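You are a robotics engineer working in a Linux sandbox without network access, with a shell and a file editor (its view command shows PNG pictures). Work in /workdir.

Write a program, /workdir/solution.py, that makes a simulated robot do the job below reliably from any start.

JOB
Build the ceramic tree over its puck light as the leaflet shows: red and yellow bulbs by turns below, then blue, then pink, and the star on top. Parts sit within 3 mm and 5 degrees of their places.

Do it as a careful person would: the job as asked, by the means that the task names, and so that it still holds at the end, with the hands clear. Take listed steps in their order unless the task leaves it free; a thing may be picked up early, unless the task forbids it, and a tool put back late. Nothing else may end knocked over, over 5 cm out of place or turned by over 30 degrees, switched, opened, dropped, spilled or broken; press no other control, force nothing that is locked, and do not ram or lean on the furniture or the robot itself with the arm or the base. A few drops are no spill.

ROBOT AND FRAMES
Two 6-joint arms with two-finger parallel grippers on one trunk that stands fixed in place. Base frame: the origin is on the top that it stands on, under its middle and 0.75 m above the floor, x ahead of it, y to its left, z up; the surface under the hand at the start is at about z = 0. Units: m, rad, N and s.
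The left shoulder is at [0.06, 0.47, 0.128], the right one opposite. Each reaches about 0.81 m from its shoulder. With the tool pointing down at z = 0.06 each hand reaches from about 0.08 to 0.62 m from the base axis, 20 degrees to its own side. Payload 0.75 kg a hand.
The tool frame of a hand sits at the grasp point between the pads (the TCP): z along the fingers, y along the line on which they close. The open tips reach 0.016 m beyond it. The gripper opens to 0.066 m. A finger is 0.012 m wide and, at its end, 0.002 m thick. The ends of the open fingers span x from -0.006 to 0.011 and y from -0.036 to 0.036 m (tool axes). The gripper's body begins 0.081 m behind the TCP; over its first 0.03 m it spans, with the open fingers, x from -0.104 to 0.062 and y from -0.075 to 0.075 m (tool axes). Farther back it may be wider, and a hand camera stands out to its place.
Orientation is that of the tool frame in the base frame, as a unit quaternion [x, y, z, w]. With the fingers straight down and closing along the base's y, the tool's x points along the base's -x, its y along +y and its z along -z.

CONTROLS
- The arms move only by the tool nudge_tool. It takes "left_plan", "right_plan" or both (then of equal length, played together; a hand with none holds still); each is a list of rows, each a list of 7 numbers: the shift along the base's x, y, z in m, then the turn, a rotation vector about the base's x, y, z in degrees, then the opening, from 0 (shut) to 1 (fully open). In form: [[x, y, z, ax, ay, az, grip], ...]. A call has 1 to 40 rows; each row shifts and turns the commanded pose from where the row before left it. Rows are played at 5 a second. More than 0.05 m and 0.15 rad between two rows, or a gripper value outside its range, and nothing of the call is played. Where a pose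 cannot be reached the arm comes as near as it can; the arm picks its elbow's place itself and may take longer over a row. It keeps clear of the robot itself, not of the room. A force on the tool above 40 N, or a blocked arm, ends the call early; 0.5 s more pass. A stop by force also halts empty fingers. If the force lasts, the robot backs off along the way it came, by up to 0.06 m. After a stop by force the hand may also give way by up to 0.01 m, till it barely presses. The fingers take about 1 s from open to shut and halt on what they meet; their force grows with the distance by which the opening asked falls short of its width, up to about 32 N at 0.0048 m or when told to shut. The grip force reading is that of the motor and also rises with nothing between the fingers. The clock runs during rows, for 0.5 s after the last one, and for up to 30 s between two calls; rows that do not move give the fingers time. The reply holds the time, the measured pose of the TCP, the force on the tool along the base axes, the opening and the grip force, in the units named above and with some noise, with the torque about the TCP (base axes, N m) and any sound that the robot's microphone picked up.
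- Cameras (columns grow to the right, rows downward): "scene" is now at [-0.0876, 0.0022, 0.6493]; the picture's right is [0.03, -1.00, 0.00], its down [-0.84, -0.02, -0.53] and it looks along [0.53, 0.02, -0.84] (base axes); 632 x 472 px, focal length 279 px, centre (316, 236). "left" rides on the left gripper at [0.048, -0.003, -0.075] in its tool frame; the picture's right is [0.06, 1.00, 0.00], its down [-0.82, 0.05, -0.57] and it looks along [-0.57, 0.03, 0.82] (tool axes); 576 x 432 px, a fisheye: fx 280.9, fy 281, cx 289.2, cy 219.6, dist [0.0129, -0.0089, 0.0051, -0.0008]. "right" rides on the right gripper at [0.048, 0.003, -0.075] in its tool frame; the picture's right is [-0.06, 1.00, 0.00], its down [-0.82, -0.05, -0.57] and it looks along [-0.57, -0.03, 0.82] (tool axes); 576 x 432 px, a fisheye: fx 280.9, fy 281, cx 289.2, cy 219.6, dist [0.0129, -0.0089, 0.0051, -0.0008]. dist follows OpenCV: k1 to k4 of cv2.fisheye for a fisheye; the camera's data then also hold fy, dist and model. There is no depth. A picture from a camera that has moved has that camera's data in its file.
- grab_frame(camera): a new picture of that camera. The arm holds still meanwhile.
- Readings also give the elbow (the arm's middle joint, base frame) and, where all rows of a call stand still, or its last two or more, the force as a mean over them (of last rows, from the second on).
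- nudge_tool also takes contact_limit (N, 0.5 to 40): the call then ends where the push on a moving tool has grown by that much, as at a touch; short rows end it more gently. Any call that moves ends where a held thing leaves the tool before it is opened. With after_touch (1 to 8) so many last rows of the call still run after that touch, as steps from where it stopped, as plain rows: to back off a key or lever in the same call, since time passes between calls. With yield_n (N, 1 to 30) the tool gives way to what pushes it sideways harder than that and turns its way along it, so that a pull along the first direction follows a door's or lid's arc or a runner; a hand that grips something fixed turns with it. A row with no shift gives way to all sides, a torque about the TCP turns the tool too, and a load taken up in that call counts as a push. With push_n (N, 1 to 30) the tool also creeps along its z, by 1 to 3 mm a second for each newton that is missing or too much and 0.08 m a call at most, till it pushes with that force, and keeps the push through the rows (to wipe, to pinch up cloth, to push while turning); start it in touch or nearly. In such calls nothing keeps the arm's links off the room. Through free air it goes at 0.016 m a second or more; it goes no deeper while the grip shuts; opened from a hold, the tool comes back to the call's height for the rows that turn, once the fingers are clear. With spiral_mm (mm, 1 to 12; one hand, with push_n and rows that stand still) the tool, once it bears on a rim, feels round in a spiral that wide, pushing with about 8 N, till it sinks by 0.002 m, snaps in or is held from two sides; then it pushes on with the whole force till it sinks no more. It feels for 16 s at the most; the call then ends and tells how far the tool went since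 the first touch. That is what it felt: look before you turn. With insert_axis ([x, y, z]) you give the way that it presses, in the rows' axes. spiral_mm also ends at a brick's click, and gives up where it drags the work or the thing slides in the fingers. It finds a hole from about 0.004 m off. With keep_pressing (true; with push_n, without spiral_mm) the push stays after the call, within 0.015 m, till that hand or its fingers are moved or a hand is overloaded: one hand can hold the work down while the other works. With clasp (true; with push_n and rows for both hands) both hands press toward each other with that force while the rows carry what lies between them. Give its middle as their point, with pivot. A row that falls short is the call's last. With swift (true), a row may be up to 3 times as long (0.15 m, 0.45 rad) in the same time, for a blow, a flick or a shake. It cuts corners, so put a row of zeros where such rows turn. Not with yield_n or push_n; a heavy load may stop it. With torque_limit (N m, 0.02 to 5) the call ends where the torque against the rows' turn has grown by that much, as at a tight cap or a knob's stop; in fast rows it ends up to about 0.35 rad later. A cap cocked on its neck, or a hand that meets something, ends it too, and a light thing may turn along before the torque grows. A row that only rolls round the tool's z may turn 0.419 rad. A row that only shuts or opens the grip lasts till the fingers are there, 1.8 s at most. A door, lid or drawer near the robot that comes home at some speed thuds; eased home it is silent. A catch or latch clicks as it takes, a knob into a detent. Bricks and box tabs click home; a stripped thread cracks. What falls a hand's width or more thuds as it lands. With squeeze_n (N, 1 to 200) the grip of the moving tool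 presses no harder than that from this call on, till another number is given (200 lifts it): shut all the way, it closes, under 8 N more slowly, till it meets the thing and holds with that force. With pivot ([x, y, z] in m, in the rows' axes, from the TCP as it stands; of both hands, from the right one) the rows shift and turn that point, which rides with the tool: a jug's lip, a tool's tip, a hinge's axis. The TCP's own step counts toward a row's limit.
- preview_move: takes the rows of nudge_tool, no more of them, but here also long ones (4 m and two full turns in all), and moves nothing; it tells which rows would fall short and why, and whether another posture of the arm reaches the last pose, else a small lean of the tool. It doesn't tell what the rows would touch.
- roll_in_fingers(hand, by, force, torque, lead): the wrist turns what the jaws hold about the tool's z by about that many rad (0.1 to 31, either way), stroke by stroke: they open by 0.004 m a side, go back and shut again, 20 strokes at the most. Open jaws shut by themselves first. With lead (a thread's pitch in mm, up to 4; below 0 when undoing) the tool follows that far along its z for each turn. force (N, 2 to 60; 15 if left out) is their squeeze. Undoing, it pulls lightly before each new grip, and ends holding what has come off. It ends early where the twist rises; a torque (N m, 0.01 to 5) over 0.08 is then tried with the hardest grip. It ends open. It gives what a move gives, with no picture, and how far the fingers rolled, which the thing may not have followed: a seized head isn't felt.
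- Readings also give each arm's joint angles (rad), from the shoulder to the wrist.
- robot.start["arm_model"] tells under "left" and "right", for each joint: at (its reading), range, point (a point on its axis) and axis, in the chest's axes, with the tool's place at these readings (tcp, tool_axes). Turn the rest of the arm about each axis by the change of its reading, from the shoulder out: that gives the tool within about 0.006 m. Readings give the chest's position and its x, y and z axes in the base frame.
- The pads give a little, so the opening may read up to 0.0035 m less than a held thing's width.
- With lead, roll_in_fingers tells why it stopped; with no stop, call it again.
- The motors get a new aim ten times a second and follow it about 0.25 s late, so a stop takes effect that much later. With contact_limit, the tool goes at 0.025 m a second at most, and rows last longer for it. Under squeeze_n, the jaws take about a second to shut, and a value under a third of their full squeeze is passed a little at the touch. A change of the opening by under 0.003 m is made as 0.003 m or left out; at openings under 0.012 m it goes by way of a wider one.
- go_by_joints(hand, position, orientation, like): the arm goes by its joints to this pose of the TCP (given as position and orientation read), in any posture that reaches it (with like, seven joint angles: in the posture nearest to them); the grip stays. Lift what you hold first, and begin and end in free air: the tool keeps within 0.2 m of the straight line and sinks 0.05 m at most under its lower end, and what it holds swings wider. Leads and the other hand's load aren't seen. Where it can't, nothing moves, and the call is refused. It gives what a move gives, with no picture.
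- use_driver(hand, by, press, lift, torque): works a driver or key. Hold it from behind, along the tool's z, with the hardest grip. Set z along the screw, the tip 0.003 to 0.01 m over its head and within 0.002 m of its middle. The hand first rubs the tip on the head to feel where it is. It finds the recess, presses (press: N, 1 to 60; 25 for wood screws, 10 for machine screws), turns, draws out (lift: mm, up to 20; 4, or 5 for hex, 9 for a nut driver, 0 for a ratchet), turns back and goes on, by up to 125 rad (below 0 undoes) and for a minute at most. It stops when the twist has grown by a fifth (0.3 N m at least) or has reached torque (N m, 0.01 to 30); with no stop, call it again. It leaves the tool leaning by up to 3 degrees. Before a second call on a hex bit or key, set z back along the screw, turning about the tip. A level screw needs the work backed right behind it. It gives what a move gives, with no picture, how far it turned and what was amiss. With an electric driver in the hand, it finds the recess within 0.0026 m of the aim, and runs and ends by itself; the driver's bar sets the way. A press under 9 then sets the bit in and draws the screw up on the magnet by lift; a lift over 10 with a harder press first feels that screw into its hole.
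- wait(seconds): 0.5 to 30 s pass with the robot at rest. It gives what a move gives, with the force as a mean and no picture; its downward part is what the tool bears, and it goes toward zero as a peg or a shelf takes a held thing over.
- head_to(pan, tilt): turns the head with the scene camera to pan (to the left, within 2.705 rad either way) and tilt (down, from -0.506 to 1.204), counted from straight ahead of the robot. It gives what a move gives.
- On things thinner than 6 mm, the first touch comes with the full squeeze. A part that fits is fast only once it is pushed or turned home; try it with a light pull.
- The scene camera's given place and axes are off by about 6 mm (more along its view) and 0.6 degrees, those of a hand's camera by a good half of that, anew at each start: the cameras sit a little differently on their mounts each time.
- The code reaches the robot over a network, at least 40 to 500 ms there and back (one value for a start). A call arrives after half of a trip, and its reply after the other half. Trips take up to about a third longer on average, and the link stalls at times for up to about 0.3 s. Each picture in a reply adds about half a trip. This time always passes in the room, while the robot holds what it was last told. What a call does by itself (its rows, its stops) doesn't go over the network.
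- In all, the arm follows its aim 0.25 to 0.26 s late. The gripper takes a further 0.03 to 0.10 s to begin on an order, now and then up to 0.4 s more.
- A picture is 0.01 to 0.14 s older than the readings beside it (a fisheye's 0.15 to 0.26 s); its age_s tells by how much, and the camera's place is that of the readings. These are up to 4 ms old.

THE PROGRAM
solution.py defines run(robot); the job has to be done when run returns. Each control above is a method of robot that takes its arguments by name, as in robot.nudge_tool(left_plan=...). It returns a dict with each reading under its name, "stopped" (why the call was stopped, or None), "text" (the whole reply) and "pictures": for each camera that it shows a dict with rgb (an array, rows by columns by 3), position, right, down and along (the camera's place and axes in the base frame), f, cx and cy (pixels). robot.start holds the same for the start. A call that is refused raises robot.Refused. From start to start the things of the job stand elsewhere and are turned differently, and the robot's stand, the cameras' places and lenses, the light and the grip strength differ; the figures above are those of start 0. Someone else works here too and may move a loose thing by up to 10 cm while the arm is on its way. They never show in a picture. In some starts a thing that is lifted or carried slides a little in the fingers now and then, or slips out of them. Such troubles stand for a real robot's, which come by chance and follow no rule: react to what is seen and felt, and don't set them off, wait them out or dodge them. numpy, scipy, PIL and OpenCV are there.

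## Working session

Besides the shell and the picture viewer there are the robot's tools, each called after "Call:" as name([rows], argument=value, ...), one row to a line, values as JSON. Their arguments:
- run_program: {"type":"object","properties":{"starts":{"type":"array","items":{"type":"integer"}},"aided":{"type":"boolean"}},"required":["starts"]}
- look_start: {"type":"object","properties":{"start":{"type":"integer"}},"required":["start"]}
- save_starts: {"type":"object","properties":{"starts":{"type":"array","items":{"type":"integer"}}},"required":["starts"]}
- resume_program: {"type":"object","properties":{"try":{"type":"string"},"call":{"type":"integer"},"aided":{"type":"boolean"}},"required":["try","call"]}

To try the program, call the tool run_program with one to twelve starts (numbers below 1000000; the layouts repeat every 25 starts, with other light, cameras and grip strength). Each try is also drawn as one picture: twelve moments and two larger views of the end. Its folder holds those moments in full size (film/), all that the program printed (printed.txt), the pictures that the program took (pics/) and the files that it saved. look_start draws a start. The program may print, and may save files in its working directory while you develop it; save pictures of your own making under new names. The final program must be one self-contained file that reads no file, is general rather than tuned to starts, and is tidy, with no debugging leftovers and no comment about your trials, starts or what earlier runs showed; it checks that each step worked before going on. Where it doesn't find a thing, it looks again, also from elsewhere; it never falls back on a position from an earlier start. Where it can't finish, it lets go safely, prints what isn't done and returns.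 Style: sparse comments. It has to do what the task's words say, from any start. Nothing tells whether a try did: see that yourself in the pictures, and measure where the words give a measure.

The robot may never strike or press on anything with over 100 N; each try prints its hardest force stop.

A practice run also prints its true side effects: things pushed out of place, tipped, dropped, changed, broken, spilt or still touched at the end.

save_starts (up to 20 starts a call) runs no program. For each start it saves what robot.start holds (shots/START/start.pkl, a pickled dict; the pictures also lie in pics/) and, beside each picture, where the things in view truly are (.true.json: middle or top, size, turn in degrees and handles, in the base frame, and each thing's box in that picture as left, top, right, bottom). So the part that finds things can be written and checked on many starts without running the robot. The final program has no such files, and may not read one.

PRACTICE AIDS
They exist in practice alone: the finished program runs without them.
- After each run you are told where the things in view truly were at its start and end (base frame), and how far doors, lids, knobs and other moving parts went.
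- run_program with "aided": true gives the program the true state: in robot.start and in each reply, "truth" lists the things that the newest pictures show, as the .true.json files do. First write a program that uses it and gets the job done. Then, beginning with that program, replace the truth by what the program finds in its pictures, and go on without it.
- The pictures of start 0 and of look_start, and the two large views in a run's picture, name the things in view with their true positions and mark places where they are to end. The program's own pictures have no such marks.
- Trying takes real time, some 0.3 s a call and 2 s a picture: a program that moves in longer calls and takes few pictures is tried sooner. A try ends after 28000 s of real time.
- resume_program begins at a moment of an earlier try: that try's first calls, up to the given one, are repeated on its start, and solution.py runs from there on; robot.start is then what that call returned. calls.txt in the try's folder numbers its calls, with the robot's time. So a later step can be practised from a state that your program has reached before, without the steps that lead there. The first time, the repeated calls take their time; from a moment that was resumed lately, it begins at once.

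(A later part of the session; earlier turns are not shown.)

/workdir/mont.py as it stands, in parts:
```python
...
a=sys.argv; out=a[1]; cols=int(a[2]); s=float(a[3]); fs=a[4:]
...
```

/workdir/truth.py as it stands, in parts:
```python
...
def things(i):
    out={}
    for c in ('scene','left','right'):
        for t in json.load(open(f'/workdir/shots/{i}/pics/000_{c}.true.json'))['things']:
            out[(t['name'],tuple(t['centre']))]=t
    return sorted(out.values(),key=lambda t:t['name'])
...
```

```bash
cd /workdir && cat src/e_scene.py
```

```text
# ---------------------------------------------------------------- colours and the overview

# For each colour: its direction in chroma, and channel weights that make it stand out from all else.
HUES = {'red': (-8 * DEG, [1.0, -1.3, -0.3]), 'pink': (39 * DEG, [1.0, -2.3, 1.0]),
        'blue': (115 * DEG, [-0.6, -0.6, 1.0]), 'yellow': (-83 * DEG, [0.5, 0.5, -1.6])}


def classes(view):
    colours = cv2.GaussianBlur(view.colours, (0, 0), 0.6)
    a, b = chroma(colours)
    light = colours.max(2)
    return {'green': (a < -0.3) & (b < 0.45) & (light > 25),
            'white': (np.hypot(a + 0.12, b - 0.22) < 0.14) & (light > 115),
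            'wood': (np.abs(a) < 0.05) & (np.abs(b + 0.02) < 0.13) & (light > 90),
            'rack': (a > 0.035) & (a < 0.2) & (np.abs(b + 0.08) < 0.14) & (light > 90),
            'brown': (a > -0.02) & (a < 0.6) & (np.abs(b) < 0.4) & (colours[..., 1] < 140),
            'dark': light < 110, 'bright': colours.min(2) > 150}


def colour_mask(view, colour):
    a, b = chroma(cv2.GaussianBlur(view.colours, (0, 0), 0.6))
    hue, strength = np.arctan2(b, a), np.hypot(a, b)
    least = {'red': 0.55, 'pink': 0.4, 'blue': 0.58, 'yellow': 0.45}[colour]
    bright = view.colours.max(2) > (70 if colour == 'blue' else 85)
    return (np.abs(wrap(hue - HUES[colour][0])) < 23 * DEG) & (strength > least) & bright


def blobs(mask, least):
    """The pixels of each patch in a mask."""
    labels, _ = ndimage.label(mask, np.ones((3, 3)))
    patches = [np.argwhere(labels[box] == k + 1)[:, ::-1] + [box[1].start, box[0].start]
               for k, box in enumerate(ndimage.find_objects(labels))]
    return [patch for patch in patches if len(patch) >= least]


def search(view, maps, probes, yaws=(0.0,), avoid=(), near=None, step=0.008):
    """The pose on the table at which probes (points, class, weight) score best, and that score."""
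    def scores(places, yaw):
        total = np.zeros(len(places))
        for points, name, weight in probes:
            uv = np.round(view.project(places[:, None] + points @ rot([0, 0, yaw]).T)).astype(int)
            at = np.clip(uv, 0, np.array(maps[name].shape[::-1]) - 1)
            total += weight * (maps[name][at[..., 1], at[..., 0]] & view.inside(uv)).mean(1)
        return total

    def best(places, yaws):
        table = np.array([scores(places, yaw) for yaw in yaws])
        weights = np.clip(table - table.max() + 0.02, 0, None)
        k = np.unravel_index(table.argmax(), table.shape)
        weights *= norm(places - places[k[1]]) < step
        return np.average(places, 0, weights.sum(0)), yaws[k[0]], table.max()

    if near is None:
        places = np.mgrid[-0.1:0.58:step, -0.58:0.55:step, 0:1].reshape(3, -1).T
    else:
        places = near + np.mgrid[-15:16, -15:16, 0:1].reshape(3, -1).T * step
    for centre, radius in avoid:
        places = places[norm((places - centre)[:, :2]) > radius]
    place, yaw, _ = best(places, yaws)
    fine = place + np.mgrid[-8:9, -8:9, 0:1].reshape(3, -1).T * step / 6
    place, yaw, score = best(fine, yaw + np.arange(-9, 10, 1.5) * DEG if len(yaws) > 1 else yaws)
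    return upright(place, yaw), score


def rectangle(half, z):
    t = np.linspace(-1, 1, 9)
    x, y = np.r_[t, t, 0 * t + 1, 0 * t - 1], np.r_[0 * t + 1, 0 * t - 1, t, t]
    return np.c_[x * half[0], y * half[1], 0 * x + z]


def spot_tier(view, maps, tier, avoid):
    r = tier.radius / MM
    inside = lathe([(r - 7, 5), (r - 12, 8), (0.5 * r, 30)], 12)
    outside = lathe([(r + 11, 3)], 16)
    T, score = search(view, maps, [(inside, 'green', 1), (outside, 'green', -1), (outside, 'wood', 0.2)], avoid=avoid)
    return T if score > 0.72 else None


def spot_base(view, maps):
    T, score = search(view, maps, [(lathe([(48, 30), (60, 12)], 12), 'white', 1), (lathe([(24, 51)], 12), 'brown', 1),
                                   (lathe([(80, 5)], 12), 'white', -1)])
    return T if score > 0.9 else None


def spot_puck(view, maps):
    T, score = search(view, maps, [(lathe([(3, 33), (7, 33)], 5), 'bright', 1), (lathe([(16, 29)], 12), 'dark', 1),
                                   (lathe([(40, 0)], 8), 'dark', -0.5), (lathe([(17, 32)], 8), 'green', -1)], step=0.005)
    return T if score > 1.35 else None


def spot_rack(view, maps):
    half = RACK_HALF
    probes = [(rectangle(half + margin * MM, RACK_TOP), 'rack', weight)
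              for margin, weight in ((-38, 0.4), (-14, 0.6), (-4, 0.6), (5, -0.4), (15, -0.4))]
    T, score = search(view, maps, probes, np.arange(-90, 90, 15) * DEG, step=0.018)
    return T if score > 0.6 else None


def spot_bulbs(view, maps):
    """Colour and rough place of every bulb-coloured patch on the table."""
    found = []
    for colour in HUES:
        for patch in blobs(colour_mask(view, colour), 3):
            place = view.on_level(patch.mean(0), 0.022)
            area = len(patch) * (norm(place - view.eye) / view.focal[0]) ** 2
            uv = np.round(view.project(place + lathe([(28, -22), (40, -22)], 8))).astype(int)
            if not (view.inside(uv).all() and -0.12 < place[0] < 0.6 and abs(place[1]) < 0.6 and 45e-6 < area < 1500e-6):
                continue
            if (maps['wood'] | maps['rack'])[uv[:, 1], uv[:, 0]].mean() > 0.3:
                found.append((colour, place))
    return found


# ---------------------------------------------------------------- close measurements

def hue_edges(view, colour):
    return -view.colours @ np.float32(HUES[colour][1])


def measure_collar(view, T):
    a, b = chroma(cv2.GaussianBlur(view.colours, (0, 0), 1.0))
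    ring = cv2.morphologyEx(((a > 0.1) & (view.colours[..., 1] < 150)).astype(np.uint8), cv2.MORPH_OPEN, np.ones((3, 3)))
    T, score = search(view, {'brown': ring, 'white': classes(view)['white']},
                      [(lathe([(24, 51), (26, 49)], 18), 'brown', 1), (lathe([(40, 35), (50, 30)], 18), 'white', 0.6)],
                      near=T[:3, 3], step=0.003)
    T, share = fit_solid(view, view.colours[..., 1:].sum(2), COLLAR, T, freedoms(np.eye(3), (4, 4, 0), (0, 0, 0)), (7, 4, 3), 20)
    return T if score > 0.8 and share > 0.55 else None


def measure_puck(view, T, reach, freedom):
    maps = classes(view)
    score, T = match_solid(view, maps['bright'], Puck.lens, T, reach)
    rim = view.project(apply(T, lathe([(15.5, 29.7)], 12)))
    if score < 0.6 or sample(maps['dark'].astype(np.float32), rim).mean() < 0.5:
        return None
    T, share = fit_solid(view, -view.colours[..., 1], Puck.lens, T, freedom, (4, 3), 20)
    return T if share > 0.6 else None


def measure_bulb(view, mask, colour, pixel, rack):
    """The pose of a bulb near a pixel: upright or on its side, on the table or on the rack. Or None."""
    trials = []
    for floor, foot in ((0.0, 0.0), (RACK_TOP, RACK_TOP - PEG)):
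        if floor and not rack.covers(view.on_level(pixel, 0.025), 0.01):
            continue
        poses = [frame(view.on_level(pixel, foot + 0.021) - 0.021 * UP)]
        poses += [lying_pose(view.on_level(pixel, floor + 0.0061), yaw) for yaw in np.arange(18) * 20 * DEG]
        for T in poses:
            score, T = match_solid(view, mask, Bulb.parts, T, 0.012)
            if rack.covers(apply(T, 0.021 * UP * (T[2, 2] < 0.5))) == bool(floor):
                trials.append((score, T))
    best, image = (0.55, None), hue_edges(view, colour)
    for lying in (False, True):
        score, T = max((t for t in trials if (t[1][2, 2] < 0.5) == lying), key=lambda t: t[0], default=(0, None))
        if score > 0.45:
            T, share = fit_solid(view, image, Bulb.parts, T, freedoms(np.eye(3), (4, 4, 0), (0, 0, 15 * lying)), (4, 3, 2), 12)
            score = (match_solid(view, mask, Bulb.parts, T, 0.0)[0] + share) / 2
            if score > best[0]:
                best = score, T
    return best[1]


def measure_star(view, seats, reach=0.003):
    """The pose of the star, upright at one of the seats, or None."""
    mask = colour_mask(view, 'yellow')
    seats = [p for p in seats if sample(mask.astype(np.float32), view.project(p + lathe([(2, 28), (2, 36)], 3))).max() > 0.5]
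    trials = [match_solid(view, mask, Star.parts, upright(p, yaw), reach) for p in seats for yaw in np.arange(12) * 15 * DEG]
    score, T = max(trials, key=lambda t: t[0], default=(0, None))
    if score < 0.68:
        return None
    T, share = fit_solid(view, hue_edges(view, 'yellow'), Star.parts, T, freedoms(np.eye(3), (2, 2, 0), (0, 0, 10)), (4, 3, 2), 12)
    return T if share > 0.5 else None
```

```bash
cd /workdir && cat src/f_room.py src/g_bench.py dev/exp1.py dev/hooks.py dev/h.py dev/dry.py build.sh mk.sh
```

```text
# ---------------------------------------------------------------- clearance

def box_points(x, y, z, step=0.011):
    axes = [np.linspace(a, b, int(np.ceil((b - a) * MM / step)) + 1) * MM for a, b in (x, y, z)]
    X = np.stack(np.meshgrid(*axes, indexing='ij'), -1)
    shell = np.ones(X.shape[:3], bool)
    shell[1:-1, 1:-1, :-1] = False
    return X[shell]


HAND = np.vstack([box_points((-24, 24), (-75, 75), (-100, -75), 0.013), box_points((40, 62), (-10, 10), (-92, -70)),
                  box_points((-104, -60), (-25, 25), (-130, -90), 0.014)])
FINGER_SECTIONS = np.array([[16, -2, 8.5, 2.5], [-16, -13, 16, 17], [-45, -25, 25, 21], [-52, -27, 27, 42], [-75, -24, 24, 42]])
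FINGER = np.array([[x, y, z] for z in (16, 12, 7, 1, -6, -16, -26, -36, -45, -52, -63)
                   for low, high, thick in [[np.interp(-z, -FINGER_SECTIONS[:, 0], FINGER_SECTIONS[:, k]) for k in (1, 2, 3)]]
                   for x in np.linspace(low, high, int((high - low) // 10) + 2)
                   for y in np.linspace(0, thick, int(thick // 11) + 2)]) * MM


def hand_points(opening):
    finger = FINGER + [0, opening / 2, 0]
    return np.vstack([HAND, finger, finger * [1, -1, 1]])


class Room:
    """Tells how far points are from the table, the things on it and the cards at its back."""
    SIDE_WALL = -0.6
    CARD_SLOPE = 3.0
    ROBOT = [block(np.eye(4), 0.052, 0.02), block(np.eye(4), 0.034, 0.06), block(frame([-0.015, 0, 0]), 0.032, 0.7)] + [
        block(frame([x, y, 0]), r, top) for y in (-0.47, 0.47)
        for x, r, top in ((0.06, 0.1, 0.015), (0.06, 0.07, 0.06), (0.06, 0.055, 0.17), (-0.07, 0.07, 0.07))]

    def __init__(self, cards, blocks):
        self.cards, self.blocks = cards, np.array(self.ROBOT + blocks)

    def clearance(self, X, lift=1.0, radius=0.0):
        """The least distance; height above a thing counts lift times."""
        low, high = X.min(0), X.max(0)
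        B = self.blocks
        size = B[:, 3:6].sum(1)[:, None] + 0.08
        B = B[((B[:, :2] > low[:2] - size) & (B[:, :2] < high[:2] + size)).all(1) & (B[:, 6] > low[2] - 0.08)]
        least = min(low[2] * lift, low[1] - self.SIDE_WALL,
                    0.95 * (np.interp(X[:, 1], *self.cards) + X[:, 2] / self.CARD_SLOPE - X[:, 0]).min())
        if len(B):
            dx, dy, c, s = X[:, :1] - B[:, 0], X[:, 1:2] - B[:, 1], np.cos(B[:, 2]), np.sin(B[:, 2])
            aside = np.hypot(np.maximum(np.abs(c * dx + s * dy) - B[:, 3], 0), np.maximum(np.abs(c * dy - s * dx) - B[:, 4], 0))
            aside, above = aside - B[:, 5], (X[:, 2:] - B[:, 6]) * lift
            least = min(least, np.where((aside > 0) & (above > 0), np.hypot(aside, above), np.maximum(aside, above)).min())
        return least - radius

    def arm_clearance(self, arm, q, points, lift=1.0):
        """For the hand with its load, given as points in the tool frame, and for the wrist and forearm."""
        T, _, joints = arm.chain.solve(q + arm.offsets)
        limb = np.vstack([np.linspace(apply(T, -0.125 * UP), joints[4], 4), np.linspace(joints[4], joints[2], 8)[1:-2]])
        return min(self.clearance(apply(T, points), lift), self.clearance(limb, radius=0.042))


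def spot_cards(view, maps):
    """How far ahead the cards at the back begin, for each y."""
    flat, _, X = view.flatten(maps['white'].astype(np.uint8), frame([0.6, 0, 0]), 0.7, 0.005)
    flat = cv2.morphologyEx(flat, cv2.MORPH_OPEN, np.ones((2, 21), np.uint8)) * (X[..., 0] > -0.14)
    edge = np.where(flat.any(0), X[flat.argmax(0), 0, 0] + 0.6, 0.7)
    edge[np.abs(X[0, :, 1]) > 0.55] = 0.7
    return X[0, :, 1], np.minimum(ndimage.minimum_filter1d(edge, 11), 0.62)


# ---------------------------------------------------------------- looking and moving

FREE = [0.05, 0.05, 0.05, 0.1, 0.1, 0.3]
STANDING = [0.05, 0.05, 0.0003, 0.002, 0.002, 0.3]


class Bench:
    """What is known of the things on the table, and safe motion among them."""

    def __init__(self, robot):
        self.robot, self.calibration = robot, Calibration()
        self.left, self.right = (Arm(robot, side, self.calibration) for side in ('left', 'right'))
        self.base, self.puck, self.star = Base('base', COLLAR_TOP), Puck('puck light'), Star('star')
        self.rack = Rack('rack', RACK_HOLES)
        self.tiers = [Tier('large tier', ['red', 'yellow'] * 3, 79.6, 13.2, 74, 35, 58, 21.3, 75),
                      Tier('medium tier', ['blue'] * 5, 56.7, 13.3, 50, 27, 50, 15.4, 67),
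                      Tier('small tier', ['pink'] * 3, 36.8, 11.7, 31, 13, 50, 9.4, 68)]
        self.tiers[2].holes = np.vstack([self.tiers[2].holes, 0.065 * UP])
        self.bulbs, self.landmarks = [], []
        self.cards = np.array([0.0]), np.array([0.62])

    def room(self, without=()):
        things = [self.base, self.puck, self.star, self.rack] + self.tiers + self.bulbs
        return Room(self.cards, [b for thing in things if thing.T is not None and thing.where != 'hand' and thing not in without
                                 for b in thing.blocks()])

    # ---- motion

    def lifted(self, arm, T, z):
        """T raised to a height, and drawn toward the shoulder as far as reach requires."""
        for back in np.arange(0, 0.21, 0.03):
            pose = shifted(T, max(z - T[2, 3], 0) * UP - back * heading(arm.azimuth(T[:3, 3])))
            if arm.joints_for(pose) is not None:
                return pose
        return T

    def routes(self, arm, goal):
        start = arm.T
        yield [goal]
        top = max(start[2, 3], goal[2, 3])
        azimuth = (arm.azimuth(start[:3, 3]) + arm.azimuth(goal[:3, 3])) / 2
        for z in top + np.array([0, 0.03, 0.06, 0.1, 0.15, 0.2, 0.26]):
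            up, over = self.lifted(arm, start, z), self.lifted(arm, goal, z)
            yield [up, over, goal]
            home = tool_pose((arm.chain.shoulder + 0.3 * heading(azimuth)) * [1, 1, 0] + z * UP, azimuth, 15 * DEG)
            yield [up, home, over, goal]

    def travel(self, arm, goal, opening=None):
        """Goes to a pose by the first route that keeps clear of everything."""
        room, best = self.room(), (-np.inf, None, None)
        points = np.vstack([hand_points(max(arm.opening, opening or 0)), arm.load])
        for route in self.routes(arm, goal):
            route = [T for T, after in zip(route, route[1:]) if min(norm(difference(T, U)) for U in (after, arm.T)) > 0.005] + [goal]
            try:
                path = [arm.q] + arm.path(route, 0.015)
            except Trouble:
                continue
            gaps = np.array([room.arm_clearance(arm, q, points) for q in path])
            gone = np.r_[0, np.cumsum(norm(np.diff([arm.chain.pose(q)[:3, 3] for q in path], axis=0)))]
            need = np.minimum(0.025, np.minimum(gaps[0] - 0.003 + 0.25 * gone, gaps[-1] - 0.003 + 0.25 * (gone[-1] - gone)))
            if (gaps - need).min() > best[0]:
                best = (gaps - need).min(), route, gaps.min()
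            if best[0] >= 0:
                break
        if best[0] < -0.012:
            raise Trouble('the %s arm has no clear way' % arm.side)
        arm.move(*best[1], opening=opening)

    def choose(self, arm, pose_at, options, points, room, rises=(0.0,), wanted=0.012, least=0.003, lift=3.0):
        """The cheapest of the options (cost, yaw, pitch) that is in reach and clear: its cost and pose, or None."""
        ranked = []
        for cost, yaw, pitch in options:
            T = pose_at(yaw, pitch)
            gap = room.clearance(apply(T, points), lift)
            if gap > least:
                ranked.append((cost + 3 * max(1 - gap / wanted, 0) ** 2 * 2, yaw, pitch))
        for cost, yaw, pitch in sorted(ranked):
            T = pose_at(yaw, pitch)
            joints = [arm.joints_for(shifted(T, rise * UP)) for rise in rises]
            if all(q is not None for q in joints) and room.arm_clearance(arm, joints[0], points, lift) > least:
                if np.ptp(joints, axis=0).max() < 0.9 and not any(norm(difference(T, bad)) < 0.1 for bad in arm.refused):
                    return cost, T
        return None

    def view_pose(self, arm, point, distance, turn=0.0, pitch=0.0, clear=0.04):
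        """A pose from which the hand's camera sees a point well, about so turned from the arm's own direction."""
        def pose_at(yaw, pitch):
            T = tool_pose(point, yaw, pitch)
            return shifted(T, -T[:3, :3] @ [0.025, 0, distance])

        azimuth = arm.azimuth(point)
        options = [(abs(a - turn) + 2 * abs(b - pitch), azimuth + a, b)
                   for a in turn + np.arange(-6, 7) * 20 * DEG for b in np.arange(-20, 41, 10) * DEG]
        found = self.choose(arm, pose_at, options, hand_points(FULL_OPENING), self.room(), wanted=clear, least=clear, lift=1)
        return found and found[1]

    def park(self, arm):
        self.travel(arm, tool_pose(arm.chain.shoulder * [1, 0.96, 0] + [0.28, 0, 0.3], 0.0))

    # ---- looking

    def scene(self):
        """A picture from the head, its place corrected by the things that the hands have measured."""
        view = View(self.robot.grab_frame(camera='scene')['pictures']['scene'])
        errors = [thing.place - spotted for thing, spotted in self.landmarks if thing.sure]
        if errors:
            view.T = shifted(view.T, np.mean(errors, 0) * [1, 1, 0])
        return view

    def note_holes(self, view, thing, reach=0.012, least=2):
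        """Refines the calibration and the pose of a thing by its holes. Tells how many were seen."""
        tier = thing is not self.rack
        turn = 15 * DEG if thing.sure or not tier else thing.symmetry / 2
        tolerance = 0.004 if thing.sure else 0.006
        T, which, uv = match_holes(view, thing.holes, thing.T, reach, turn, tolerance, tier)
        if len(which) < least:
            return 0
        if thing.body is None:
            thing.body = Body(self.calibration, T, STANDING if thing.where == 'table' else FREE)
        trials = [np.arange(len(which))] + [np.delete(np.arange(len(which)), k) for k in range(len(which)) if len(which) > 3]
        for keep in trials:
            if self.calibration.add(view.arm, view, [(thing.body, thing.holes[which[keep]])], uv[keep]):
                thing.sure = True
                view.refresh()
                return len(keep)
        return 0

def run(robot):
    B = Bench(robot); L, R = B.left, B.right; moves = []
    _follow = Arm.follow
    def follow(self, path, *a, **k):
        q0 = self.q.copy(); _follow(self, path, *a, **k)
        if path: moves.append((self.side, q0, path[-1], self.aim.copy(), self.q.copy(), self.friction.copy(), difference(self.chain.pose(self.q), self.chain.pose(path[-1])), self.reply['time']))
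    Arm.follow = follow
    try:
        for arm in (L, R):
            B.calibration.add_prior(arm.index[6:], *locate_camera(robot.start['pictures'][arm.side], arm.nominal_mount, arm.width))
            B.park(arm)
        v = B.scene(); m = classes(v); avoid = []
        B.cards = spot_cards(v, m)
        for t in B.tiers:
            t.put(spot_tier(v, m, t, avoid)); avoid.append((t.place, t.radius + 0.03))
        B.base.put(spot_base(v, m)); B.puck.put(spot_puck(v, m)); B.rack.put(spot_rack(v, m))
        for c, p, a in spot_bulbs(v, m):
            b = Bulb(c); b.put(frame(p * [1, 1, 0])); B.bulbs.append(b)
        B.star.put(frame(apply(B.rack.T, RACK_HOLES[10]) * [1, 1, 0]))
        def see(arm, p, d, turn, pitch, things, tag, clear=0.04):
            T = B.view_pose(arm, p, d, turn * DEG, pitch * DEG, clear)
            if T is None: print('no view', tag, d, turn, pitch); return
            B.travel(arm, T); v = arm.look(tag)
            print(tag, [(t.name[0], B.note_holes(v, t, 0.06 if t is not B.rack else 0.02, 3), round(getattr(B.calibration, 'misfit', 0))) for t in things], np.degrees(arm.offsets), moves[-1][6][:3] * 1000, arm.reply['time'])
        for d, turn, pitch in ((0.17, 0, 0), (0.14, 70, 10), (0.14, -70, 10), (0.15, 0, 30)):
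            see(L, B.tiers[0].place, d, turn, pitch, B.tiers[:1], 'large')
        for d, turn, pitch in ((0.13, 0, 10), (0.13, 40, 30)):
            see(L, B.tiers[1].place, d, turn, pitch, B.tiers[1:2], 'medium')
        for d, turn, pitch in ((0.09, 0, 20), (0.07, 40, 40)):
            see(L, B.base.place + 0.06 * UP, d, turn, pitch, B.tiers[1:2], 'base')
        B.park(L)
        for d, turn, pitch in ((0.17, 0, 0), (0.13, 60, 20), (0.13, -60, 20)):
            see(R, B.tiers[2].place, d, turn, pitch, B.tiers[2:], 'small')
        B.rack.body = Body(B.calibration, B.rack.T, [0.05, 0.05, 0.004, 0.002, 0.002, 0.3])
        for d, turn, pitch in ((0.15, 0, 0), (0.12, 80, 10), (0.12, -80, 10), (0.1, 0, 30)):
            see(R, B.rack.place, d, turn, pitch, [B.rack], 'rack')
        for d, turn, pitch in ((0.075, 0, 40), (0.075, 70, 30), (0.075, -90, 0)):
            see(R, B.star.place + 0.04 * UP, d, turn, pitch, [B.rack], 'star', 0.015)
        for d, turn, pitch in ((0.06, 0, 0), (0.06, 60, 40), (0.06, -50, 30)):
            see(R, B.base.place + 0.06 * UP, d, turn, pitch, B.tiers[1:], 'base', 0.02)
        for d, turn, pitch in ((0.06, 0, 0), (0.06, 30, 40), (0.06, -70, 20)):
            see(R, B.puck.place + 0.03 * UP, d, turn, pitch, [B.rack], 'puck', 0.02)
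        rng = np.random.default_rng(0)
        for k in range(6):
            p = np.array([0.3, -0.05, 0.16]) + rng.uniform(-0.05, 0.05, 3); T = tool_pose(p, R.azimuth(p) + rng.uniform(-1.2, 1.2), rng.choice([0, 0.2]))
            if R.joints_for(shifted(T, 0.04 * UP)) is None: continue
            B.travel(R, shifted(T, 0.04 * UP)); out = []
            for dz in (0.012, 0.012, 0.012, 0.012, 0, -0.01):
                R.move(shifted(T, dz * UP), stride=0.01); out.append(np.round(moves[-1][6][:3] * 1000, 1))
            print('settle', *out)
    except Exception:
        traceback.print_exc()
    print(R.friction.T * 1000)
    dump(dict(things={t.name: t.T for t in [B.base, B.puck, B.rack, B.star] + B.tiers}, moves=moves, bulbs=[(b.colour, b.T) for b in B.bulbs]))


# ---- development hooks
import pickle, time, traceback
np.set_printoptions(precision=2, suppress=True, linewidth=170)
VIEWS = []
_look = Arm.look
def _logged(self, tag=''):
    v = _look(self); v.tag = tag; VIEWS.append(v); return v
Arm.look = _logged
def dump(extra=None):
    out = []
    for v in VIEWS:
        v.refresh()
        out.append(dict(tag=v.tag, rgb=v.rgb, focal=v.focal, centre=v.centre, dist=v.dist, T=v.T, tool=v.tool, width=v.width, side=v.arm.side, info=getattr(v, 'info', None)))
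    pickle.dump((out, extra), open('views.pkl', 'wb'))
import sys,pickle,time; sys.path[:0]=['/workdir','/workdir/dev']
from sol import *
import sol
from truth import *
np.set_printoptions(precision=3,suppress=True,linewidth=170)
class Fake:
    def __init__(s,start): s.start=start
def mkview(arm,e):
    arm.read(e['r']); v=View(e['pic'],arm.T@arm.mount); v.q,v.arm,v.tool,v.width=arm.q,arm,arm.T,arm.width; return v
def repose(v):
    a=v.arm; v.tool=a.chain.pose(v.q+a.offsets); v.T=v.tool@a.mount; return v
def bgr(v): return np.ascontiguousarray(np.clip(v.colours,0,255).astype('u1')[...,::-1])
def grid(ims,cols,out='/workdir/v/a.png'):
    ims=list(ims)
    while len(ims)%cols: ims.append(ims[0]*0)
    cv2.imwrite(out,np.vstack([np.hstack(ims[i:i+cols]) for i in range(0,len(ims),cols)]))
def crop(v,c,h,size,*sets):
    s=size/(2*h); M=np.array([[s,0,-(c[0]-h)*s],[0,s,-(c[1]-h)*s]]); im=cv2.warpAffine(bgr(v),M,(size,size),flags=cv2.INTER_CUBIC)
    for uv,col in zip(sets,[(0,255,0),(255,255,0),(0,0,255)]):
        for p in np.reshape(uv,(-1,2)): cv2.circle(im,tuple(np.round((M@[p[0],p[1],1])*16).astype(int).tolist()),16,col,-1,cv2.LINE_AA,4)
    return im
def load(run):
    V,X=pickle.load(open(f'/workdir/runs/{run}/views.pkl','rb')); out=[]
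    for d in V:
        v=View.__new__(View); v.__dict__.update(d); out.append(v)
    return out,X
"""kinematic stand-in for the robot: catches plain bugs before a real try"""
import sys; sys.path[:0]=['/workdir','/workdir/dev']
import importlib,numpy as np,os
from truth import *
os.chdir('/tmp'); S=importlib.import_module('solution')
class Dry:
    class Refused(Exception): pass
    def __init__(s,i):
        s.start=start(i); s.r=dict(s.start); s.t=0
        s.c={k:S.Chain(s.start['arm_model'][k],np.array(s.start['chest position'],float)) for k in('left','right')}
        s.q={k:np.array(s.start[k+'_joint angles'])[S.Chain.JOINTS] for k in s.c}
    def nudge_tool(s,left_plan=None,right_plan=None,**kw):
        for k,rows in(('left',left_plan),('right',right_plan)):
            for r in rows or []:
                assert np.linalg.norm(r[:3])<=0.05 and np.linalg.norm(np.radians(r[3:6]))<=0.15
                q=s.c[k].joints(S.nudged(s.c[k].pose(s.q[k]),np.r_[r[:3],np.radians(r[3:6])]),s.q[k]); assert q is not None; s.q[k]=q; s.t+=0.2
                s.r[k+'_gripper_width']=r[6]*0.066
            s.r[k+'_joint angles']=np.insert(s.q[k],2,0); s.r[k+'_position']=s.c[k].pose(s.q[k])[:3,3]
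        s.t+=0.7; s.r['time']=round(s.t,1); s.r['stopped']=None; return dict(s.r)
    def grab_frame(s,camera):
        p=dict(s.start['pictures'][camera])
        if camera!='scene': p['rgb']=p['rgb']*0+128
        return {'pictures':{camera:p}}
    def preview_move(s,**k): return {'text':'every row is in reach'}
S.run(Dry(int(sys.argv[1])))
#!/bin/sh
cd /workdir && cat src/*.py > dev/sol.py && python3 -c "import ast;ast.parse(open('/workdir/dev/sol.py').read())"
#!/bin/sh
# mk.sh file... : solution.py = sources + dev hooks + the given files
cd /workdir && ./build.sh && cat dev/sol.py dev/hooks.py "$@" > solution.py && python3 -c "import ast;ast.parse(open('/workdir/solution.py').read())"
```

View /workdir/start0/pics/000_scene.png

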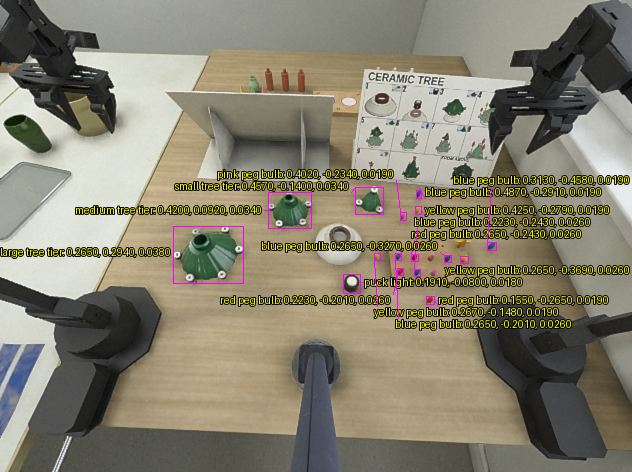

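```bash
cd /workdir && cat truth.py dev/t9.py dev/t5.py; ls runs runs/009_start0 v; python3 -c "
from truth import *
for t in things(0).items() if isinstance(things(0),dict) else things(0): print(t)
"
```

```text
import json,pickle
def things(i):
    out={}
    for c in ('scene','left','right'):
        for t in json.load(open(f'/workdir/shots/{i}/pics/000_{c}.true.json'))['things']:
            out[(t['name'],tuple(t['centre']))]=t
    return sorted(out.values(),key=lambda t:t['name'])
def start(i): return pickle.load(open(f'/workdir/shots/{i}/start.pkl','rb'))
from h import *
from shape import show
ims=[]
for st in (0,3,13):
    V,X=load(f'009_start{st}'); th=X['things']; rack=Rack('rack',RACK_HOLES); rack.put(th['rack'],True); out={}
    t0=time.time()
    print('collar',[(v.side[0],(lambda T:None if T is None else np.round(T[:2,3]*1000,1).tolist())(measure_collar(v,th['base']))) for v in V if v.tag=='base'])
    print('puck',[(lambda T:None if T is None else np.round(T[:2,3]*1000,1).tolist())(measure_puck(v,th['puck light'],0.03,freedoms(np.eye(3),(4,4,0),(0,0,0)))) for v in V if v.tag=='puck'])
    S=[measure_star(v,apply(rack.T,RACK_HOLES)-PEG*UP) for v in V if v.tag in('rack','star')]
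    print('star',[None if T is None else np.round(np.r_[T[:2,3]*1000,np.degrees(yaw_of(T))],1).tolist() for T in S]); star=[T for T in S if T is not None][-1]
    n=0
    for v in V:
        if v.side!='right': continue
        for col in HUES:
            mask=colour_mask(v,col)&~cv2.dilate(stencil(v,star,Star.parts,v.rgb.shape[:2]),np.ones((5,5))).astype(bool)
            for b in blobs(mask,40):
                p=v.on_level(b.mean(0),0.02); d=p-v.eye
                if norm(d)>0.26 or -unit(d)[2]<0.7 or p[0]>0.52 or norm(p[:2]-th['base'][:2,3])<0.06: continue
                T=measure_bulb(v,mask,col,b.mean(0),rack); n+=1
                if T is None: ims.append(crop(v,b.mean(0),35,130)); continue
                m=apply(T,0.0185*UP); key=next((k for k in out if k[0]==col and norm(np.array(k[1:])-m[:2])<0.015),(col,*m[:2].tolist()))
                out.setdefault(key,[]).append(np.r_[m*1000,np.degrees(np.arctan2(T[1,2],T[0,2]))*(T[2,2]<0.5)])
    for k,a in out.items(): a=np.array(a); print('  ',k[0],len(a),np.median(a,0).round(1),np.ptp(a,axis=0).round(1))
    print(n,time.time()-t0)
grid(ims,12)
from h import *
class Ti:
    def __init__(s,r): s.radius=r
for i in range(30):
    s=start(i); v=View(s['pictures']['scene']); t0=time.time(); m=classes(v); tr=things(i); out=[]; avoid=[]
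    for name,r in (('large',0.070),('medium',0.047),('small',0.028)):
        T=spot_tier(v,m,Ti(r),avoid); t=[t for t in tr if t['name'].startswith(name)]
        if T is not None: avoid.append((T[:3,3],r+0.03))
        out.append('%.2f%s %s'%(search.last,name[0],None if T is None else np.round((T[:2,3]-t[0]['centre'][:2])*1000).astype(int) if t else '?'))
    T=spot_puck(v,m); t=[t for t in tr if 'puck' in t['name']]; out.append('%.2fp %s'%(search.last,None if T is None else np.round((T[:2,3]-t[0]['centre'][:2])*1000).astype(int)))
    T=spot_base(v,m); out.append('%.2fb %s'%(search.last,None if T is None else T[:2,3]))
    T=spot_rack(v,m); out.append('%.2fr %s'%(search.last,None if T is None else np.r_[T[:2,3],round(np.degrees(yaw_of(T)))]))
    B=spot_bulbs(v,m); cnt=[sum(b[0]==c for b in B) for c in HUES]
    miss=[(t['name'][:4],t['centre']) for t in tr if 'bulb' in t['name'] and not any(b[0] in t['name'] and norm(b[1][:2]-t['centre'][:2])<0.03 for b in B)]
    print(i,' '.join(out),cnt if cnt!=[3,3,5,4] else '',miss or '')
runs:
002_start1
004_start0
005_start0
006_start0
006_start5
007_start1
007_start11
007_start15
007_start22
007_start24
007_start6
008_start0
009_start0
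009_start13
009_start3

runs/009_start0:
calls.txt
film
film.png
pics
printed.txt
solution.py
views.pkl

v:
a.png
b.png
c.png
top0.png
top1.png
top2.png
{'name': 'blue peg bulb', 'centre': [0.223, -0.243, 0.026], 'size': [0.013, 0.013, 0.037], 'yaw': -90.0, 'tilt': 0, 'foot_top_z': [0.007, 0.044], 'box': [387, -23, 406, -7]}
{'name': 'blue peg bulb', 'centre': [0.265, -0.327, 0.026], 'size': [0.013, 0.013, 0.037], 'yaw': -90.0, 'tilt': 0, 'foot_top_z': [0.007, 0.044], 'box': [321, 5, 333, 17]}
{'name': 'blue peg bulb', 'centre': [0.487, -0.291, 0.019], 'size': [0.013, 0.013, 0.037], 'yaw': -43.0, 'tilt': 0, 'foot_top_z': [0.0, 0.037], 'box': [346, 171, 356, 183]}
{'name': 'blue peg bulb', 'centre': [0.265, -0.201, 0.026], 'size': [0.013, 0.013, 0.037], 'yaw': -90.0, 'tilt': 0, 'foot_top_z': [0.007, 0.044], 'box': [420, 14, 438, 29]}
{'name': 'blue peg bulb', 'centre': [0.313, -0.458, 0.019], 'size': [0.013, 0.013, 0.037], 'yaw': 1.0, 'tilt': 0, 'foot_top_z': [0.0, 0.037], 'box': [214, 50, 228, 60]}
{'name': 'large tree tier', 'centre': [0.265, 0.294, 0.038], 'size': [0.157, 0.179, 0.075], 'yaw': -111.0, 'tilt': 0, 'foot_top_z': [0.0, 0.075]}
{'name': 'medium tree tier', 'centre': [0.42, 0.092, 0.034], 'size': [0.127, 0.122, 0.067], 'yaw': -82.0, 'tilt': 0, 'foot_top_z': [0.0, 0.067], 'box': [516, 102, 581, 186]}
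{'name': 'pink peg bulb', 'centre': [0.402, -0.234, 0.019], 'size': [0.013, 0.013, 0.037], 'yaw': 164.0, 'tilt': 0, 'foot_top_z': [0.0, 0.037], 'box': [390, 114, 402, 127]}
{'name': 'puck light', 'centre': [0.191, -0.08, 0.018], 'size': [0.037, 0.037, 0.036], 'yaw': 66.0, 'tilt': 0, 'foot_top_z': [0.0, 0.036], 'box': [472, -36, 529, 19]}
{'name': 'red peg bulb', 'centre': [0.155, -0.265, 0.019], 'size': [0.013, 0.013, 0.037], 'yaw': -27.0, 'tilt': 0, 'foot_top_z': [0.0, 0.037], 'box': [365, -72, 384, -55]}
{'name': 'red peg bulb', 'centre': [0.223, -0.201, 0.026], 'size': [0.013, 0.013, 0.037], 'yaw': -90.0, 'tilt': 0, 'foot_top_z': [0.007, 0.044], 'box': [418, -18, 439, -1]}
{'name': 'red peg bulb', 'centre': [0.265, -0.243, 0.026], 'size': [0.013, 0.013, 0.037], 'yaw': -90.0, 'tilt': 0, 'foot_top_z': [0.007, 0.044], 'box': [388, 10, 404, 23]}
{'name': 'small tree tier', 'centre': [0.457, -0.14, 0.034], 'size': [0.083, 0.078, 0.068], 'yaw': 8.0, 'tilt': 0, 'foot_top_z': [0.0, 0.068], 'box': [420, 131, 471, 182]}
{'name': 'yellow peg bulb', 'centre': [0.265, -0.369, 0.026], 'size': [0.013, 0.013, 0.037], 'yaw': -90.0, 'tilt': 0, 'foot_top_z': [0.007, 0.044], 'box': [285, 6, 297, 17]}
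{'name': 'yellow peg bulb', 'centre': [0.425, -0.279, 0.019], 'size': [0.013, 0.013, 0.037], 'yaw': 86.0, 'tilt': 0, 'foot_top_z': [0.0, 0.037], 'box': [356, 129, 369, 141]}
{'name': 'yellow peg bulb', 'centre': [0.267, -0.148, 0.019], 'size': [0.013, 0.013, 0.037], 'yaw': 176.0, 'tilt': 0, 'foot_top_z': [0.0, 0.037], 'box': [451, 23, 471, 39]}
```

```bash
cd /workdir && ls runs/005_start0/pics | head -50; ls runs/004_start0/pics | head -30; cat runs/009_start0/printed.txt | tail -45; cat mont.py zoom.py
```

```text
000_left.json
000_left.png
000_right.json
000_right.png
000_scene.json
000_scene.png
002_right.json
002_right.png
005_right.json
005_right.png
007_right.json
007_right.png
010_right.json
010_right.png
012_right.json
012_right.png
015_right.json
015_right.png
019_right.json
019_right.png
021_right.json
021_right.png
024_right.json
024_right.png
026_right.json
026_right.png
029_right.json
029_right.png
031_right.json
031_right.png
034_right.json
034_right.png
036_right.json
036_right.png
039_right.json
039_right.png
041_right.json
041_right.png
044_right.json
044_right.png
046_right.json
046_right.png
050_left.json
050_left.png
053_left.json
053_left.png
055_left.json
055_left.png
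058_left.json
058_left.png
000_left.json
000_left.png
000_right.json
000_right.png
000_scene.json
000_scene.png
022_right.json
022_right.png
large [('l', 5, 1)] [ 0.05  0.04  0.06 -3.05  0.66  0.01] [-2.31  4.13 -2.48] 7.2
large [('l', 5, 2)] [ 0.05  0.17 -0.09 -3.07  0.56 -0.49] [-1.85 -3.96  3.88] 11.2
large [('l', 4, 1)] [ 0.04  0.07  0.   -3.1   0.49 -1.11] [2.14 1.28 1.17] 17.1
large [('l', 4, 2)] [ 0.04  0.06  0.02 -3.18  0.46 -1.75] [-0.6  -0.17  3.03] 21.0
medium [('m', 5, 1)] [ 0.04  0.03  0.04 -3.19  0.46 -1.75] [ -0.44   1.61 -24.56] 24.9
medium [('m', 4, 1)] [ 0.04  0.04  0.03 -3.15  0.47 -1.69] [ 1.86 -1.54  4.37] 28.2
base [('m', 0, 1)] [ 0.04  0.04  0.03 -3.15  0.47 -1.69] [ 0.42 -0.57 -2.77] 31.7
base [('m', 3, 6)] [ 0.04  0.04  0.05 -3.09  0.43 -1.38] [1.43 0.22 1.41] 35.0
small [('s', 4, 1)] [ 0.06 -0.05  0.02 -1.94  1.74  0.  ] [-4.04 -1.51 -8.23] 43.9
small [('s', 3, 5)] [ 0.06  0.01  0.13 -2.05  1.29 -0.61] [2.56 2.86 0.88] 47.5
small [('s', 3, 2)] [ 0.05 -0.05  0.29 -1.94  1.29 -1.08] [-0.39  1.72  1.54] 52.9
rack [('r', 0, 2)] [ 0.05 -0.05  0.29 -1.94  1.29 -1.08] [1.63 0.58 8.46] 56.7
rack [('r', 4, 1)] [ 0.11 -0.06  0.32 -1.95  1.32 -1.04] [-2.24  0.61  2.11] 61.0
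rack [('r', 6, 1)] [ 0.11 -0.05  0.29 -1.97  1.36 -1.18] [0.28 1.24 1.24] 67.6
rack [('r', 4, 1)] [ 0.11 -0.08  0.35 -1.97  1.35 -1.14] [ 1.76 -0.59  2.07] 72.8
star [('r', 4, 1)] [ 0.11 -0.12  0.4  -1.99  1.34 -1.24] [-0.83 -0.13  3.74] 76.8
star [('r', 5, 2)] [ 0.11 -0.05  0.3  -1.91  1.44 -1.28] [ -3.08  -2.3  -10.96] 81.2
star [('r', 0, 2)] [ 0.11 -0.05  0.3  -1.91  1.44 -1.28] [0.99 3.88 5.07] 87.6
base [('m', 3, 7), ('s', 0, 7)] [ 0.71 -0.01  0.24 -1.91  1.47 -1.16] [  1.2   -2.58 -13.76] 93.1
base [('m', 0, 7), ('s', 0, 7)] [ 0.71 -0.01  0.24 -1.91  1.47 -1.16] [ 2.88  2.84 -0.21] 97.1
base [('m', 0, 7), ('s', 0, 7)] [ 0.71 -0.01  0.24 -1.91  1.47 -1.16] [-2.81  2.51  3.97] 102.8
puck [('r', 0, 7)] [ 0.71 -0.01  0.24 -1.91  1.47 -1.16] [-1.74 -1.43 -0.82] 106.6
puck [('r', 0, 7)] [ 0.71 -0.01  0.24 -1.91  1.47 -1.16] [1.32 1.87 6.29] 110.2
puck [('r', 0, 7)] [ 0.71 -0.01  0.24 -1.91  1.47 -1.16] [-3.34 -0.71 -3.4 ] 115.4
settle [2.4 1.2 1.8] [0.5 0.3 0.3] [0.1 0.  0.1] [ 0.   0.1 -0. ] [-0.8 -0.6  1.4] [0.6 0.5 1.9]
settle [ 0.4  0.6 -0.8] [-0.5 -0.1  0.3] [-0.4  0.1  0.1] [-0.3  0.  -0. ] [ 0.1  0.3 -2.3] [ 0.2 -0.2 -0.9]
settle [0.5 0.6 2. ] [0.8 0.5 1. ] [-0.1  0.1 -0.5] [-0.3  0.2 -0.2] [-0.2 -0.1 -0.9] [-0.2 -0.1 -0.7]
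settle [-1.2  0.8 -0.4] [-1.6  0.  -2.4] [-0.3 -0.  -0.6] [ 0.5  0.8 -2.1] [1.4 1.1 0. ] [ 0.6 -0.2  1.9]
settle [ 0.3  0.4 -0.9] [ 0.5 -1.  -0.6] [ 0.  -0.7 -0.6] [ 0.1 -0.6 -0.6] [-0.3 -0.6  1.1] [0.1 0.1 0.1]
settle [0.1 0.7 1.9] [-0.1  0.6  0. ] [-0.6 -0.6 -0.9] [-0.1 -0.7 -0.9] [-0.  -0.5 -0.5] [-0.5 -0.7 -0.1]
[[  7.43 -20.16   5.9  -14.01 -20.79   6.59]
 [  2.95  22.15   7.46   2.6    2.72   3.01]]
import sys,cv2,numpy as np
# mont.py out cols scale [rot] files...
a=sys.argv; out=a[1]; cols=int(a[2]); s=float(a[3]); fs=a[4:]
rot=fs[0]=='rot'
if rot: fs=fs[1:]
ims=[]
for f in fs:
    im=cv2.imread(f)
    if rot: im=im[::-1,::-1].copy()
    im=cv2.resize(im,(int(576*s),int(432*s)),interpolation=cv2.INTER_CUBIC if s>1 else cv2.INTER_AREA)
    cv2.putText(im,f.split('/')[-1][:-4],(3,14),0,0.5,(0,255,255),1); ims.append(im)
while len(ims)%cols: ims.append(ims[0]*0)
cv2.imwrite(out,np.vstack([np.hstack(ims[i:i+cols]) for i in range(0,len(ims),cols)]))
import sys,cv2
# zoom.py in out x0 y0 x1 y1 scale
a=sys.argv
im=cv2.imread(a[1]); x0,y0,x1,y1=map(int,a[3:7]); s=float(a[7])
cv2.imwrite(a[2],cv2.resize(im[y0:y1,x0:x1],None,fx=s,fy=s,interpolation=cv2.INTER_CUBIC))
```

```bash
cd /workdir && python3 - <<'E'
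import cv2
im=cv2.imread('runs/004_start0/pics/022_right.png'); print(im.shape)
cv2.imwrite('v/a.png',cv2.resize(im,None,fx=2.2,fy=2.2,interpolation=cv2.INTER_CUBIC))
E
python3 mont.py v/b.png 3 0.8 runs/009_start0/pics/*_right.png 2>/dev/null; ls runs/009_start0/pics/*_right.png | wc -l
```

```text
(432, 576, 3)
17
```

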